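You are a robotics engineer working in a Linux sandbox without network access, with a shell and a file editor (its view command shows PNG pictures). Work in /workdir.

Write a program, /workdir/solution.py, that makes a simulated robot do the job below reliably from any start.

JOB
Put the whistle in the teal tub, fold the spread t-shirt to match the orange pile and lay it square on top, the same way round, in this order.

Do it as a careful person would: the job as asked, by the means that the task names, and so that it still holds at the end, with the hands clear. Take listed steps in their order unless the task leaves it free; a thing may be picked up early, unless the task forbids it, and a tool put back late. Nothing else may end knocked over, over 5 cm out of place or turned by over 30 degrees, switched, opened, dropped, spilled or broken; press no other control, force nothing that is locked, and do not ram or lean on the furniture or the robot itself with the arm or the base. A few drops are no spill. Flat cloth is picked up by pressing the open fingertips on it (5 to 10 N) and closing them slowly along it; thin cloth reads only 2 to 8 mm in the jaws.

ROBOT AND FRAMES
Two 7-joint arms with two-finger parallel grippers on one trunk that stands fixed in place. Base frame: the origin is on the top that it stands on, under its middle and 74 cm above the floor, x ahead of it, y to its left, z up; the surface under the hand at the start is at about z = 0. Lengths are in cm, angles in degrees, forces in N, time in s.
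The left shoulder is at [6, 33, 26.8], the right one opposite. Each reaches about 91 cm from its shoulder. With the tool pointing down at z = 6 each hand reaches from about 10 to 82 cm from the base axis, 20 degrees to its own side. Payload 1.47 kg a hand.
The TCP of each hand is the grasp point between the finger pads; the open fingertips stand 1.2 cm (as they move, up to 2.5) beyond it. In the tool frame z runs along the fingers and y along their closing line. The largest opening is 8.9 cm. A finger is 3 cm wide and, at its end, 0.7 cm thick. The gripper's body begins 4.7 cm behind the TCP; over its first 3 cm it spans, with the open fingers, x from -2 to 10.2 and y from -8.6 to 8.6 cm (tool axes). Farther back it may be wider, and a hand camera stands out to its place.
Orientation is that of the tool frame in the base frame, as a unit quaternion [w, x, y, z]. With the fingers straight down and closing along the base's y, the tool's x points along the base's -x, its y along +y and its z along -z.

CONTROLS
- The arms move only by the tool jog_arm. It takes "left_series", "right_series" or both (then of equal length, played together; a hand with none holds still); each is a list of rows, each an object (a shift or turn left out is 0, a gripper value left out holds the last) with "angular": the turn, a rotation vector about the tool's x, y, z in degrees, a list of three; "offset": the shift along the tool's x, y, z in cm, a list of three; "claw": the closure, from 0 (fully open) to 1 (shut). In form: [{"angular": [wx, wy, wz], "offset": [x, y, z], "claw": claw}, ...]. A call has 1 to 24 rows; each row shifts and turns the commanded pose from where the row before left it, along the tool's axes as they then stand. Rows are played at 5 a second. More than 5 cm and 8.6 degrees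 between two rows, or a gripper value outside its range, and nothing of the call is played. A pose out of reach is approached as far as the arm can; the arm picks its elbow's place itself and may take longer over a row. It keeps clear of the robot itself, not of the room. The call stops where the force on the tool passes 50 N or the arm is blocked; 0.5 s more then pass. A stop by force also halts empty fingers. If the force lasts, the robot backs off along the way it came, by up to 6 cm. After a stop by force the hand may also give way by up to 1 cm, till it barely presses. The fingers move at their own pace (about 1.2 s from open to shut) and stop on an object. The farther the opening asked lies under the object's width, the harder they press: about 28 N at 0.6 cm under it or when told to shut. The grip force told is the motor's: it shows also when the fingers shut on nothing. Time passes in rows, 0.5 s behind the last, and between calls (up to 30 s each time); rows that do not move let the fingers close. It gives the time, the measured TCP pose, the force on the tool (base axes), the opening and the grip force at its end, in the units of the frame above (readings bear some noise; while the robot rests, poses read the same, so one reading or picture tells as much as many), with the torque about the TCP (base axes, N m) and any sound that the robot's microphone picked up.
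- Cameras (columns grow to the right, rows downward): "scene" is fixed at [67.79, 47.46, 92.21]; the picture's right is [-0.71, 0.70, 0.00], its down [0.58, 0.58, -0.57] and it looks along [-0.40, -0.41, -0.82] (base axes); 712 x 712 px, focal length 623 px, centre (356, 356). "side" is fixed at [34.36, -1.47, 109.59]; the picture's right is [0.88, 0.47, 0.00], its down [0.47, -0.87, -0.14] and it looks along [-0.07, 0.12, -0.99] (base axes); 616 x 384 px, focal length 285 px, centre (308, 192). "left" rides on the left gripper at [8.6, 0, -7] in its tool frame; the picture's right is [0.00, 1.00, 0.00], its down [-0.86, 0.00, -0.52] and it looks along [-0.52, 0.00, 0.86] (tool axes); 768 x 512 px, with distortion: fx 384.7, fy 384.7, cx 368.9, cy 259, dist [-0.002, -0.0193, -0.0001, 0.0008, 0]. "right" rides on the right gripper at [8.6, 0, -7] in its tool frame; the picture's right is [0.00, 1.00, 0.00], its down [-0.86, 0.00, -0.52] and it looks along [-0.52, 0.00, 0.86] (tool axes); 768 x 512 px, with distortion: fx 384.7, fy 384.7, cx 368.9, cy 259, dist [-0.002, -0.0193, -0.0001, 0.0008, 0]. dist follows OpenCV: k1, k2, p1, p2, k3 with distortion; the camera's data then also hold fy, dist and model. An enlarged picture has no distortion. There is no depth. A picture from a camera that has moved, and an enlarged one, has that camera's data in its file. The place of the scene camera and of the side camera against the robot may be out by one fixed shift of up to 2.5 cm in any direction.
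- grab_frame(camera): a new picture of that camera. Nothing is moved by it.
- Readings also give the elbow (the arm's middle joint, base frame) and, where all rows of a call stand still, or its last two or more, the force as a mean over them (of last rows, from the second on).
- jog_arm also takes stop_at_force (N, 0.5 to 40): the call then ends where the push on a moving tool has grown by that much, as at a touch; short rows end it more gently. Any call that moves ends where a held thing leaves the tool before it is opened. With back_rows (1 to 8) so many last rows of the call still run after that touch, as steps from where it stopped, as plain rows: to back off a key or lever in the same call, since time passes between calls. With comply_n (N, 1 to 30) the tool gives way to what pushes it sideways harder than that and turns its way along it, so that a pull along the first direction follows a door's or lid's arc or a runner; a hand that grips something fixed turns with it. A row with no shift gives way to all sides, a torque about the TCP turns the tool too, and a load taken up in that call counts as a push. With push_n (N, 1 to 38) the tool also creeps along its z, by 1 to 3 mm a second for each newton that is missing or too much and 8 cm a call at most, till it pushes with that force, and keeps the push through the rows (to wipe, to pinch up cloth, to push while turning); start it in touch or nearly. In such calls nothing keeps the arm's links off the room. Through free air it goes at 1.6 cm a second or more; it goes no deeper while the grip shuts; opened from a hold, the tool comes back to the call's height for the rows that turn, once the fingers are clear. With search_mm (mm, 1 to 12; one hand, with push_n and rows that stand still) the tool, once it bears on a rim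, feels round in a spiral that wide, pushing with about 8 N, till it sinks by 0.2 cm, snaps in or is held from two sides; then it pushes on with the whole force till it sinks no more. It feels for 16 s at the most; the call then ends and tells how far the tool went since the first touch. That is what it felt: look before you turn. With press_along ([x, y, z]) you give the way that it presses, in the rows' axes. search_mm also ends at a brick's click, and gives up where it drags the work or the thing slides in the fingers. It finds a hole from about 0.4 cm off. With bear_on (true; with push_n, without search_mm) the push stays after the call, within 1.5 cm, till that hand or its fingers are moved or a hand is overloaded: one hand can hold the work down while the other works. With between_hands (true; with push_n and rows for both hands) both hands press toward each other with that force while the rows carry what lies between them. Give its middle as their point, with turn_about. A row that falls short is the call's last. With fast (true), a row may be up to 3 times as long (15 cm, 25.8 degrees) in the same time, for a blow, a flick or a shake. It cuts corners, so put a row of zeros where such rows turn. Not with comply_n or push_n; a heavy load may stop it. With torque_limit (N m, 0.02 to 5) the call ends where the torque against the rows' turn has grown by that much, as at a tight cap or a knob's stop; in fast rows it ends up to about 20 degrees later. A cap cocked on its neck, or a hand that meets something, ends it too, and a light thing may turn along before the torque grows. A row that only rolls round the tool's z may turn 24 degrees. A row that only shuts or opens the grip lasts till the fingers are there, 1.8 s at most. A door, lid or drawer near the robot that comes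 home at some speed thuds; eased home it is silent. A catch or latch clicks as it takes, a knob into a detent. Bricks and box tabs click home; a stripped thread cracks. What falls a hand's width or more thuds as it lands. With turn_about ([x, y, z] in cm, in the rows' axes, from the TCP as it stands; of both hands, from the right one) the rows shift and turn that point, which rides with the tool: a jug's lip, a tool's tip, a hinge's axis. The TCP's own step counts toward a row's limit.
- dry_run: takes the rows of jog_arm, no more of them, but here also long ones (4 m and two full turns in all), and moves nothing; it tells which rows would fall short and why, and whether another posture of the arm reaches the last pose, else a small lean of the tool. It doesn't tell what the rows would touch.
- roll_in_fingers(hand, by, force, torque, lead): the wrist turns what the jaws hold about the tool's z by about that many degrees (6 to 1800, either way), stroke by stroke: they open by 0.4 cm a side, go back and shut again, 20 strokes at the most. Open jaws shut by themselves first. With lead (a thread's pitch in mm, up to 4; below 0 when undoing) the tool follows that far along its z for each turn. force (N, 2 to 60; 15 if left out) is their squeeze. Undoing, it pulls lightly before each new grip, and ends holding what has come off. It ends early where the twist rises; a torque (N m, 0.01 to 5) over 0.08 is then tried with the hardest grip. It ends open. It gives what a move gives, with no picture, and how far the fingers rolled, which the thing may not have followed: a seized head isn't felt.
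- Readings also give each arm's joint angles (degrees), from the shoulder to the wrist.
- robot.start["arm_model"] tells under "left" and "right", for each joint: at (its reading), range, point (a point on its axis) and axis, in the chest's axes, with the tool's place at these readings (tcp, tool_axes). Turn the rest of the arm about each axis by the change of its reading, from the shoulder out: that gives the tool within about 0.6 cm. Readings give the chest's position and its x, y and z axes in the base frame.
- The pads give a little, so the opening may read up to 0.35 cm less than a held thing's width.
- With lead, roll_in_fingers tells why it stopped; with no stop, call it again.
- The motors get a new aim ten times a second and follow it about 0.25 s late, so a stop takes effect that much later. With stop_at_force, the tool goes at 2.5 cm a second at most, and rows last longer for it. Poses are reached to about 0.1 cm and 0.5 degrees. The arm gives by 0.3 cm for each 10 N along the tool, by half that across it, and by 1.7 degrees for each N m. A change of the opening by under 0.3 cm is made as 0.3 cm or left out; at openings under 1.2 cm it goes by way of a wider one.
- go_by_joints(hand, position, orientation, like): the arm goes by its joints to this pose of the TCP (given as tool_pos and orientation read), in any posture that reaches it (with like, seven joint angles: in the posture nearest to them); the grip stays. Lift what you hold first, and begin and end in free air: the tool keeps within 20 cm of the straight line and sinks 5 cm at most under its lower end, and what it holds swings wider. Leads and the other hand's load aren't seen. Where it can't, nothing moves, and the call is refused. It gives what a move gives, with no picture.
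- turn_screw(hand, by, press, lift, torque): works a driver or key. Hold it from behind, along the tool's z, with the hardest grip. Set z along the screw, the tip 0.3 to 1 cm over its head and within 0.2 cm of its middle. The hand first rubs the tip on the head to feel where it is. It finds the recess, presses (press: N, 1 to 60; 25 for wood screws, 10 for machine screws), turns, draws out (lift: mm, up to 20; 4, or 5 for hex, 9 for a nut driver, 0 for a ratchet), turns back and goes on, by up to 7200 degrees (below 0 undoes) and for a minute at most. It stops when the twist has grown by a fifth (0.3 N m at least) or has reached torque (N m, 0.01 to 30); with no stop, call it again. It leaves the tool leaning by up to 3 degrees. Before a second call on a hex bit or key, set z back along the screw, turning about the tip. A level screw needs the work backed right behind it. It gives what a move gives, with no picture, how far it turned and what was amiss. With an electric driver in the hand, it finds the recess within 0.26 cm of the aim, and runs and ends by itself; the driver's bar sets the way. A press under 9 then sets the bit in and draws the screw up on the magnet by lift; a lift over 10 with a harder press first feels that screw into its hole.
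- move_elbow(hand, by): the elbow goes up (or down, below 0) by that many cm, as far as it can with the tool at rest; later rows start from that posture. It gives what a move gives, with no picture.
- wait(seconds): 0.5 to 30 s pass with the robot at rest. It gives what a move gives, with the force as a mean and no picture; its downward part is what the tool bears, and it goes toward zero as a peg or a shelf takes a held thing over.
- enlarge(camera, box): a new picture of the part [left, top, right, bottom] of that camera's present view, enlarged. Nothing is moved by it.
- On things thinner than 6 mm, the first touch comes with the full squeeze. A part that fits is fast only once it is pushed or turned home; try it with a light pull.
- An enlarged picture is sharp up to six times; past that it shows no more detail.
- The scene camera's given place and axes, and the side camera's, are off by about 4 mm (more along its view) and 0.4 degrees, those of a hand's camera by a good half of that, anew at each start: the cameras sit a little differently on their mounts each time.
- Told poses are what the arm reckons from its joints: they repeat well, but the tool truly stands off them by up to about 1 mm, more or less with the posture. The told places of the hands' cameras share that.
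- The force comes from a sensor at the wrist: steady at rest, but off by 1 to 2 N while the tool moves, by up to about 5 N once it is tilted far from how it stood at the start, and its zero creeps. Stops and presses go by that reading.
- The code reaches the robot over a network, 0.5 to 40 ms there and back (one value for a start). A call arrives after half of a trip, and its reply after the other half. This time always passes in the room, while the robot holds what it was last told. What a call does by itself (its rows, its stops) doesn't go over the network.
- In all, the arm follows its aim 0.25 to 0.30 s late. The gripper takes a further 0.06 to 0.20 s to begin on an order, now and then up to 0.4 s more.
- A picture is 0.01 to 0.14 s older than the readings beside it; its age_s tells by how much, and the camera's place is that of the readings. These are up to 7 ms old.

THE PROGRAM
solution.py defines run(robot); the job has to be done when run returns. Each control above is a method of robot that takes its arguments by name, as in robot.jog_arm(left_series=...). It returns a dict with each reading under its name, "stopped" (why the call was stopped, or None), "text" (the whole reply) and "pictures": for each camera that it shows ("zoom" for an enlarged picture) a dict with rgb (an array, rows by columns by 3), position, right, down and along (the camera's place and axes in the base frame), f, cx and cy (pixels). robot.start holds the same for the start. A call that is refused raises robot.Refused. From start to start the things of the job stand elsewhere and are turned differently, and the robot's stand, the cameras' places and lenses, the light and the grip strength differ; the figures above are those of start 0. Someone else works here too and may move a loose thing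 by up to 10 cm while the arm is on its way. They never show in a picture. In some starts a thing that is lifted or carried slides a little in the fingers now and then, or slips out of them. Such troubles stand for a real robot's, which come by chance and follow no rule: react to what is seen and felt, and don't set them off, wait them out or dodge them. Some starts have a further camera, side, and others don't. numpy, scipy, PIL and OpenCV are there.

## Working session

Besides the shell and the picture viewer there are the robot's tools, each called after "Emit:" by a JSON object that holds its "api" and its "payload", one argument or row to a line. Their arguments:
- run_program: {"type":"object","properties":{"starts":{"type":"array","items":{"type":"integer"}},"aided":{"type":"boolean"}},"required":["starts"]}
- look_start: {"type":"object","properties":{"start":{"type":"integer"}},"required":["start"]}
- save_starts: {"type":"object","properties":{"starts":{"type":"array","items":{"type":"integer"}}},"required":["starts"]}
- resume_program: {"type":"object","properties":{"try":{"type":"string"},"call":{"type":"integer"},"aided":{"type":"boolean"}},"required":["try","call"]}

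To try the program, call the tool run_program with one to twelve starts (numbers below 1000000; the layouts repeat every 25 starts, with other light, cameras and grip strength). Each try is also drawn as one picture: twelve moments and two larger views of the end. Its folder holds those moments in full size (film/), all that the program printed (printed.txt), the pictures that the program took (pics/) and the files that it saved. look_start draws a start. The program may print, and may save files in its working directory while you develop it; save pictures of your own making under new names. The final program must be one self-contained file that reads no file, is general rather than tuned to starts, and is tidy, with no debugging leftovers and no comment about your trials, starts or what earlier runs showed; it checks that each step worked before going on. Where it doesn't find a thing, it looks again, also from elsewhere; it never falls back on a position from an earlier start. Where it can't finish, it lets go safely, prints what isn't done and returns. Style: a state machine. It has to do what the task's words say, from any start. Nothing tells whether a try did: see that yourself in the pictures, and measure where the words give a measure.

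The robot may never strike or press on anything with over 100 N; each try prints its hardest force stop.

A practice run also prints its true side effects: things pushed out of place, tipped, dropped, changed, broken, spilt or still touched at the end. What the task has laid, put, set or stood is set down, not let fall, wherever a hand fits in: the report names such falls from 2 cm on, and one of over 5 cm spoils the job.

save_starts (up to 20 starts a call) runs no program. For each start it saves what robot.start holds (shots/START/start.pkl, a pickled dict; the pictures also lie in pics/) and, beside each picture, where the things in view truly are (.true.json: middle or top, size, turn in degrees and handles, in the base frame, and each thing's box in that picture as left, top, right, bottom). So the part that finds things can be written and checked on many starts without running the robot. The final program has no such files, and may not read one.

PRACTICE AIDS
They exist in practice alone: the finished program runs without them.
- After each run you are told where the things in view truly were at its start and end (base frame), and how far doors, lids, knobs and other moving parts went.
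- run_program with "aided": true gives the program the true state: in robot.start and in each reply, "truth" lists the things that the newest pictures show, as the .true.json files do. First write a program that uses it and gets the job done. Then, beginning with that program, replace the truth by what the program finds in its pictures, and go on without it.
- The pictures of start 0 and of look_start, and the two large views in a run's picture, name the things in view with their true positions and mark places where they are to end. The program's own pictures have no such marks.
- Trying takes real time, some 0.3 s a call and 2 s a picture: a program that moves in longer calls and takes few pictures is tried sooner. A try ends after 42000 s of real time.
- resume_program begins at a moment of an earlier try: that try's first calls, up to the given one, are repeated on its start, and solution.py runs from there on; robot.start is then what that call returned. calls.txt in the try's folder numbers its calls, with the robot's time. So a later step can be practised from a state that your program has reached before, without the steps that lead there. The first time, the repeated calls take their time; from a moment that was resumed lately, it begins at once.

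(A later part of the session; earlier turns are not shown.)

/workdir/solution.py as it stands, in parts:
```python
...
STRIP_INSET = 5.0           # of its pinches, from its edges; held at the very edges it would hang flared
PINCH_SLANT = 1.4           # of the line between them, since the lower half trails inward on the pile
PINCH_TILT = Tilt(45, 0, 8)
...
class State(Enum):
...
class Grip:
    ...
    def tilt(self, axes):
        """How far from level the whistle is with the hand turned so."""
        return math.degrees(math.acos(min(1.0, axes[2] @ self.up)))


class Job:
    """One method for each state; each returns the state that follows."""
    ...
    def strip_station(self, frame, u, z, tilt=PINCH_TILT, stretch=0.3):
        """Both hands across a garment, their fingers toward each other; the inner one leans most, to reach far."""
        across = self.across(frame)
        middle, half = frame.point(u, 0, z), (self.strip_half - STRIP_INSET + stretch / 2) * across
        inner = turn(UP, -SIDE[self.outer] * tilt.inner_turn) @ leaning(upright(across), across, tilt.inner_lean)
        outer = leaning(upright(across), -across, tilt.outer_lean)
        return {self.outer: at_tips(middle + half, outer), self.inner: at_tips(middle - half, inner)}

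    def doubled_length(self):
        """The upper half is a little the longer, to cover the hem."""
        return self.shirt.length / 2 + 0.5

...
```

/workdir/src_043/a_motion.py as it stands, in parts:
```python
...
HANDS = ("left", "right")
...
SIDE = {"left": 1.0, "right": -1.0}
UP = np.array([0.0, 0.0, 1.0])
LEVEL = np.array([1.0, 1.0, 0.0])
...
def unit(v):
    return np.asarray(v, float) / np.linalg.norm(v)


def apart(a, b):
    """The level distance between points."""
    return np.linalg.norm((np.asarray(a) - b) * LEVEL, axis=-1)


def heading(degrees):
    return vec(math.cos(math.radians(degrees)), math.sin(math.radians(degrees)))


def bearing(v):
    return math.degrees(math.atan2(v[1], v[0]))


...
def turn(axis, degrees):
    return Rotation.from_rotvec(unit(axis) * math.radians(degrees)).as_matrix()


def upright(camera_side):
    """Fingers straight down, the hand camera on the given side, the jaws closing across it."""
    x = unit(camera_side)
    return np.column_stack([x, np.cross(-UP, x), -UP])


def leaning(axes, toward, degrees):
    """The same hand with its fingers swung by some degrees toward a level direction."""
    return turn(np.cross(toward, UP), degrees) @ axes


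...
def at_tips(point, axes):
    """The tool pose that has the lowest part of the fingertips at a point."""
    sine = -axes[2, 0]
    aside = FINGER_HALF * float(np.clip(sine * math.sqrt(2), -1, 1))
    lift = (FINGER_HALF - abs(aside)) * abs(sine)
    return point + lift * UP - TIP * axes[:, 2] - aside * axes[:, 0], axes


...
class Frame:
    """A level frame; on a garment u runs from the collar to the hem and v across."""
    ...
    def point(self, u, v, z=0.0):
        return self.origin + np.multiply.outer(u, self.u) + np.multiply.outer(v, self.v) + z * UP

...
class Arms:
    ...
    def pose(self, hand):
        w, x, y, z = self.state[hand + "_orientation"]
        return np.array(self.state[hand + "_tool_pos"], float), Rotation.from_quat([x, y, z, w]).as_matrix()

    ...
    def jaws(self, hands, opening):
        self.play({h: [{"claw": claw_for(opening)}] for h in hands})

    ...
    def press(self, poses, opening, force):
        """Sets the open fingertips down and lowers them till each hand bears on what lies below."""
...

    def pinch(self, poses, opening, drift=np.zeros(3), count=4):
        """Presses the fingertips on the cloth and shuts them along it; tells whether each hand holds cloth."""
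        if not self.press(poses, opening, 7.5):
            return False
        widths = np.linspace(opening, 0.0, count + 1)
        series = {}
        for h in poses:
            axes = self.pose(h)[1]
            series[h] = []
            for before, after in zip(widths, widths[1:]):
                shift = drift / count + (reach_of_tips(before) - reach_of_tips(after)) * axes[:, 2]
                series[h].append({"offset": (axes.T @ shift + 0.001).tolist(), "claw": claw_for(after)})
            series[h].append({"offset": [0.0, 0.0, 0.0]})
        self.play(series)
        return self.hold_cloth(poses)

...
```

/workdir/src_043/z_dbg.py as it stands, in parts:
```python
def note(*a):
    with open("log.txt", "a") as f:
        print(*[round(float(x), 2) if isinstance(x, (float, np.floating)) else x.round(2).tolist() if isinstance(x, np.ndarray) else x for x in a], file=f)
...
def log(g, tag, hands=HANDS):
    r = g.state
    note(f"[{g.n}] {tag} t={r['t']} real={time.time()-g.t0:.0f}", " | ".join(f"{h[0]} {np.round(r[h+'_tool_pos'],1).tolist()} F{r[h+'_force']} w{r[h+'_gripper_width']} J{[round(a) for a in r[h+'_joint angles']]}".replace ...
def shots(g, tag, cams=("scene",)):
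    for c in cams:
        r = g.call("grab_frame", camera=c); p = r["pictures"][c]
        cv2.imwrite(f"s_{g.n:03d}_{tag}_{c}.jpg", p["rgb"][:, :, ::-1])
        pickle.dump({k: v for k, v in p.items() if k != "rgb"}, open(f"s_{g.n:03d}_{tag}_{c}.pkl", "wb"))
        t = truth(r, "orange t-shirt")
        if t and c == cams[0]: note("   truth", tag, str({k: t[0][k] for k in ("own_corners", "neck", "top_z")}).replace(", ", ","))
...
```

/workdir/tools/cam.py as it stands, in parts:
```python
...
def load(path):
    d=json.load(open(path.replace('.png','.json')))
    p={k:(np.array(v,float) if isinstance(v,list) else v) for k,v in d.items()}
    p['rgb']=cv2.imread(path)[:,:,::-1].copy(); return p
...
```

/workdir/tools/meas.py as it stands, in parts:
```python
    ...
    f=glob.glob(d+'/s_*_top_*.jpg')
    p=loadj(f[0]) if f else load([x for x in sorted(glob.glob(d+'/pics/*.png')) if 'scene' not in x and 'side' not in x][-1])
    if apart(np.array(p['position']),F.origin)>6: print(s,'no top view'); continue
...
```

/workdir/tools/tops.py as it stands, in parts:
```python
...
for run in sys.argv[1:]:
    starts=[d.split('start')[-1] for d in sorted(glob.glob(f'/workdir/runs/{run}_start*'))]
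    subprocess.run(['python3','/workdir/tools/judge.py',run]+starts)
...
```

View /workdir/view/a.png

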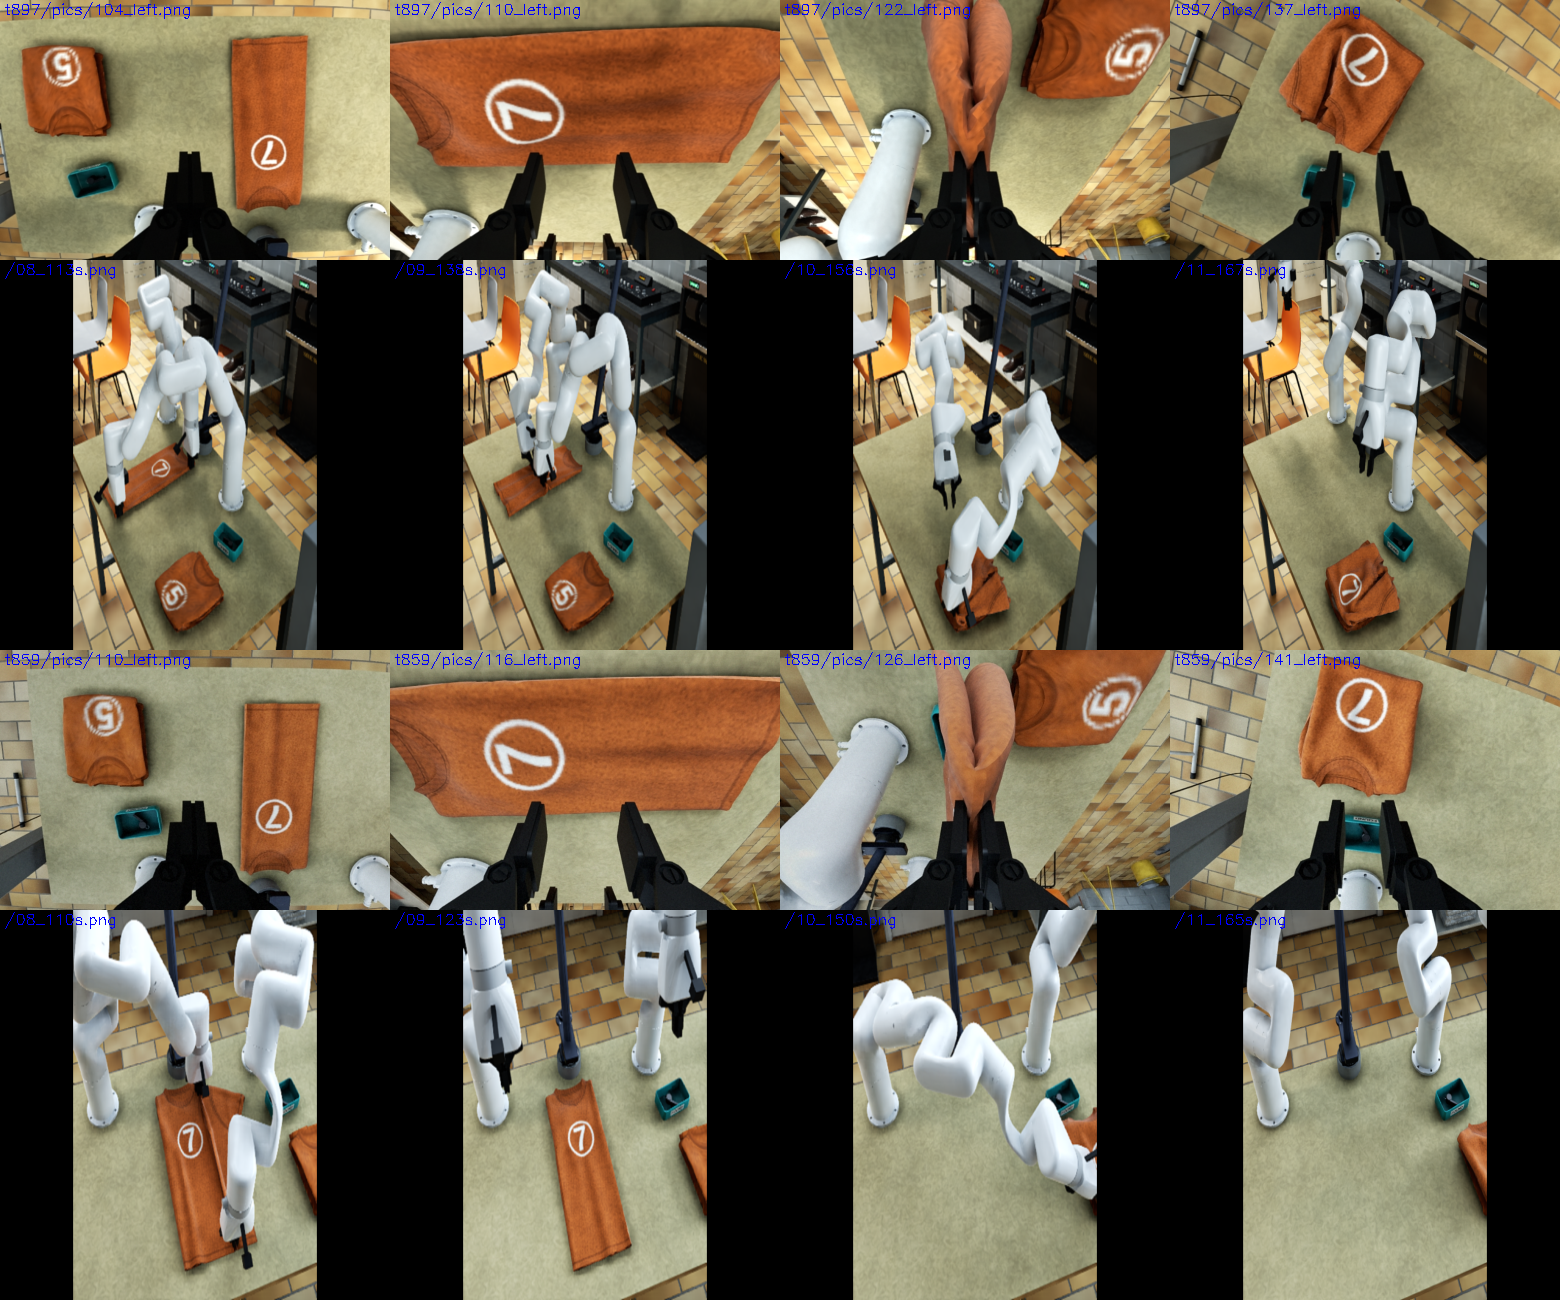

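```bash
cd /workdir && cat > tools/hangs.py <<'E'
"""hangs.py RUN... : the outer hand's picture of the hanging shirt, cropped -> view/a.png"""
import sys,glob,cv2,json,numpy as np
ims=[]
for run in sys.argv[1:]:
    for d in sorted(glob.glob(f'/workdir/runs/{run}_start*')):
        fs=[f for f in sorted(glob.glob(d+'/pics/*.png')) if 'scene' not in f and 'side' not in f]
        f=fs[-3]; j=json.load(open(f[:-3]+'json')); cx=int(j['cx'])
        im=cv2.imread(f)[:440,cx-110:cx+110]
        rgb=im[:,:,::-1].astype(float); o=(rgb[...,0]-rgb[...,1])/(rgb.sum(-1)+25)
        gap=np.median([(o[r,80:140]>0.1).sum() for r in range(int(j['cy'])+70,int(j['cy'])+130)])
        im=cv2.resize(im,(132,264),interpolation=cv2.INTER_AREA)
        cv2.putText(im,f"{d.split('start')[1]} g{gap:.0f}",(2,258),0,.45,(0,255,255),1); ims.append(im)
while len(ims)%12: ims.append(np.zeros_like(ims[0]))
cv2.imwrite('/workdir/view/a.png',np.vstack([np.hstack(ims[i:i+12]) for i in range(0,len(ims),12)]))
E
python3 tools/hangs.py 043 041 033; cat runs/043_start897/pics/122_left.json | head -c 600
```

```text
{"position": [21.36, 67.53, 38.79], "right": [0.9998, 0.0181, 0.0002], "down": [0.0132, -0.7354, 0.6775], "along": [0.0124, -0.6773, -0.7356], "f": 384.7, "cx": 368.9, "cy": 259.0, "fy": 384.7, "dist": [-0.002, -0.0193, -0.0001, 0.0008, 0], "model": "radial", "age_s": 0.139}
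```

View /workdir/view/a.png

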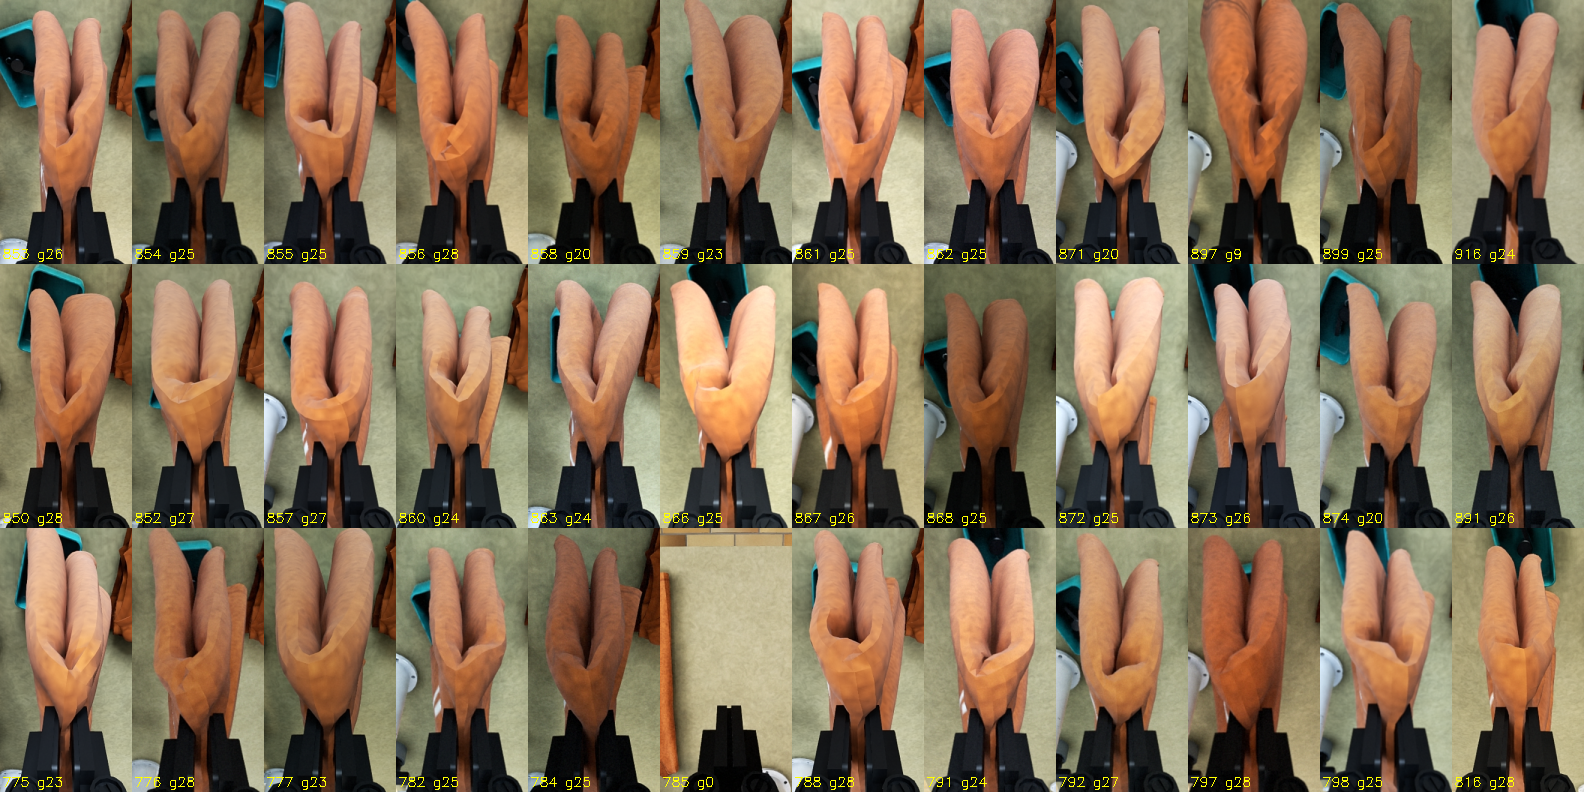

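```bash
cd /workdir && python3 - <<'E'
p='src/a_motion.py'; s=open(p).read()
s=s.replace("def pinch(self, poses, opening, drift=np.zeros(3), count=4):","def pinch(self, poses, opening, drift=np.zeros(3), force=7.5, count=4):")
s=s.replace("if not self.press(poses, opening, 7.5):","if not self.press(poses, opening, force):")
open(p,'w').write(s)
E
cat > exp/thin.py <<'E'
_restore=restore
INSETS={h:STRIP_INSET for h in HANDS}
def _station(self, frame, u, z, tilt=PINCH_TILT, stretch=0.3):
    across=self.across(frame); middle=frame.point(u,0,z); half={h:(self.strip_half-INSETS[h]+stretch/2)*across for h in HANDS}
    inner=turn(UP,-SIDE[self.outer]*tilt.inner_turn)@leaning(upright(across),across,tilt.inner_lean)
    outer=leaning(upright(across),-across,tilt.outer_lean)
    return {self.outer:at_tips(middle+half[self.outer],outer),self.inner:at_tips(middle-half[self.inner],inner)}
Job.strip_station=_station
def restore(job,state):
    _restore(job,state); g=job.arms; tips={}
    for h in HANDS:
        p,a=g.pose(h); tips[h]=p-at_tips(np.zeros(3),a)[0]
    job.strip_half=apart(*tips.values())/2+STRIP_INSET
    across=unit((tips[job.outer]-tips[job.inner])*LEVEL); deg=bearing(across)-90
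    if job.outer=="right": deg=bearing(across)-90
    mid=(tips["left"]+tips["right"])/2; line=Frame(mid,deg)
    job.frame=Frame(mid-job.doubled_length()*heading(deg+PINCH_SLANT),deg+PINCH_SLANT)
    note("strip_half",job.strip_half,"tips",tips["left"],tips["right"],deg); log(g,"as pinched")
    for h in HANDS:
        for d,opening,force in TRY:
            if g.opening(h)>THIN: break
            INSETS[h]=STRIP_INSET-d
            g.jaws([h],opening); shots(g,"open",(h,))
            g.pinch({h:job.strip_station(line,0,0.4,stretch=0)[h]},opening,force=force)
            log(g,f"again {d} {opening} {force}",[h])
    return State.LIFT_STRIP
E
python3 tools/build.py dbg "$(cat exp/thin.py)
THIN=0.52;TRY=[(0,4.5,10.0),(1.5,4.5,10.0),(1.5,6.0,10.0)]" runs/015_start522/job_098_CARRY_STRIP.pkl
```

```text
1421 lines
```

Emit:
{"api": "resume_program", "payload": {
  "try": "043_start897",
  "call": 98
}}

```text
start 897: the program ran to its end; ended at 184 s after 32 calls; force stops 0; side effects: none; picture: runs/044_start897/film.png
truly, at the start (base frame, cm): whistle middle [21.5, -28.8, 0.9], turned -116.0 degrees; teal tub top [21.0, 49.7, 0.4], turned 104.0 degrees; orange t-shirt middle [33.4, 5.7, 0.2], its own corners (two of the hem, then the upper outer ends) [[60.3, -11.2, 0.2], [58.4, 25.3, 0.3], [19.4, 32.5, 0.3], [22.1, -22.3, 0.3]], the middle of its top edge [11.0, 4.6, 0.2], 100% lying open; folded orange t-shirt middle [45.5, 55.3, 3.1], turned 91.0 degrees; folded orange t-shirt middle [44.7, 54.8, 1.0], turned 89.0 degrees; teal tub middle [21.0, 49.7, 2.0], turned 104.0 degrees
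truly, at the end (base frame, cm): whistle middle [21.2, 49.6, 1.3], turned 113.0 degrees; teal tub top [21.1, 49.8, 0.4], turned 104.0 degrees; orange t-shirt middle [46.2, 55.6, 5.4], its own corners (two of the hem, then the upper outer ends) [[34.6, 49.0, 5.2], [35.5, 61.6, 5.1], [41.6, 51.9, 5.7], [40.3, 52.8, 4.7]], the middle of its top edge [34.4, 57.2, 4.3], 27% lying open; folded orange t-shirt middle [45.6, 55.3, 3.1], turned 91.0 degrees; folded orange t-shirt middle [44.7, 54.8, 1.0], turned 89.0 degrees; teal tub middle [21.1, 49.8, 2.0], turned 104.0 degrees
```

```bash
cd /workdir; cat runs/044_start897/log.txt | cut -c1-260; python3 tools/meas.py 044
```

```text
strip_half 9.88 tips [35.38, 4.98, 0.32] [35.58, -4.78, 0.36] 1.21
[0] as pinched t=138.4 real=0 l [35.4,5.0,3.0] F[0.1,0.0,8.3] w0.41 J[14,10,27,147,3,19,129] | r [35.6,-5.5,3.2] F[0.3,-0.8,6.4] w0.59 J[85,19,-56,149,100,54,-148]
     press {'left': (np.float64(0.8), 3.15)}
     press {'left': (np.float64(2.4), 2.95)}
     press {'left': (np.float64(7.0), 2.87)}
     press {'left': (np.float64(9.5), 2.84)}
[8] again 0 4.5 10.0 t=147.7 real=282 l [35.5,4.9,3.0] F[-0.8,0.2,8.3] w0.73 J[14,10,27,147,3,19,129]
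[8] LIFT_STRIP t=147.7 real=282 l [35.5,4.9,3.0] F[-0.8,0.2,8.3] w0.73 J[14,10,27,147,3,19,129] | r [35.6,-5.5,3.2] F[0.3,-0.8,6.4] w0.59 J[85,19,-56,149,100,54,-148]
[9] CARRY_STRIP t=150.4 real=401 l [25.4,4.9,33.4] F[0.4,-0.4,0.0] w0.68 J[19,-41,22,135,26,75,129] | r [26.6,-6.2,33.5] F[1.0,-0.4,0.6] w0.57 J[52,-52,-19,154,34,53,-75]
laying 10.5 (Tilt(inner_lean=48, inner_turn=0, outer_lean=12), Tilt(inner_lean=58, inner_turn=20, outer_lean=9)) [0.89, 0.46, 0.0]
[12] LAY_ON_PILE t=155.3 real=797 l [21.7,57.3,33.8] F[0.4,-0.1,-0.4] w0.68 J[16,-54,-47,122,-26,104,71] | r [22.1,46.4,34.1] F[0.7,-0.4,0.3] w0.57 J[80,40,-4,63,25,32,-30]
[13] laid t=159.9 real=1274 l [46.6,56.0,8.5] F[-0.3,-0.7,1.4] w0.68 J[82,-39,-109,122,-36,55,84] | r [46.3,44.8,8.2] F[0.7,-0.7,1.9] w0.57 J[62,80,9,40,36,4,-48]
[21] CHECK_STACK t=169.2 real=1727 l [56.0,63.4,23.2] F[0.0,-0.1,0.2] w2.16 J[104,-47,-114,74,-29,88,76] | r [43.5,36.7,18.4] F[1.5,-0.7,0.7] w2.16 J[45,48,30,85,42,-10,-63]
stack 3.3 0.56 0.35 0.29 1.46
897 max 22.7 mid 21.5 fold 19.5 len 25.2 | in 0.0 out 1.2 near 0.3 far 0.6 |  10.5 
044 mean [22.75 21.51 19.53 25.21  0.04  1.21  0.26  0.55] max [22.7 21.5 19.5 25.2  0.   1.2  0.3  0.6]
```

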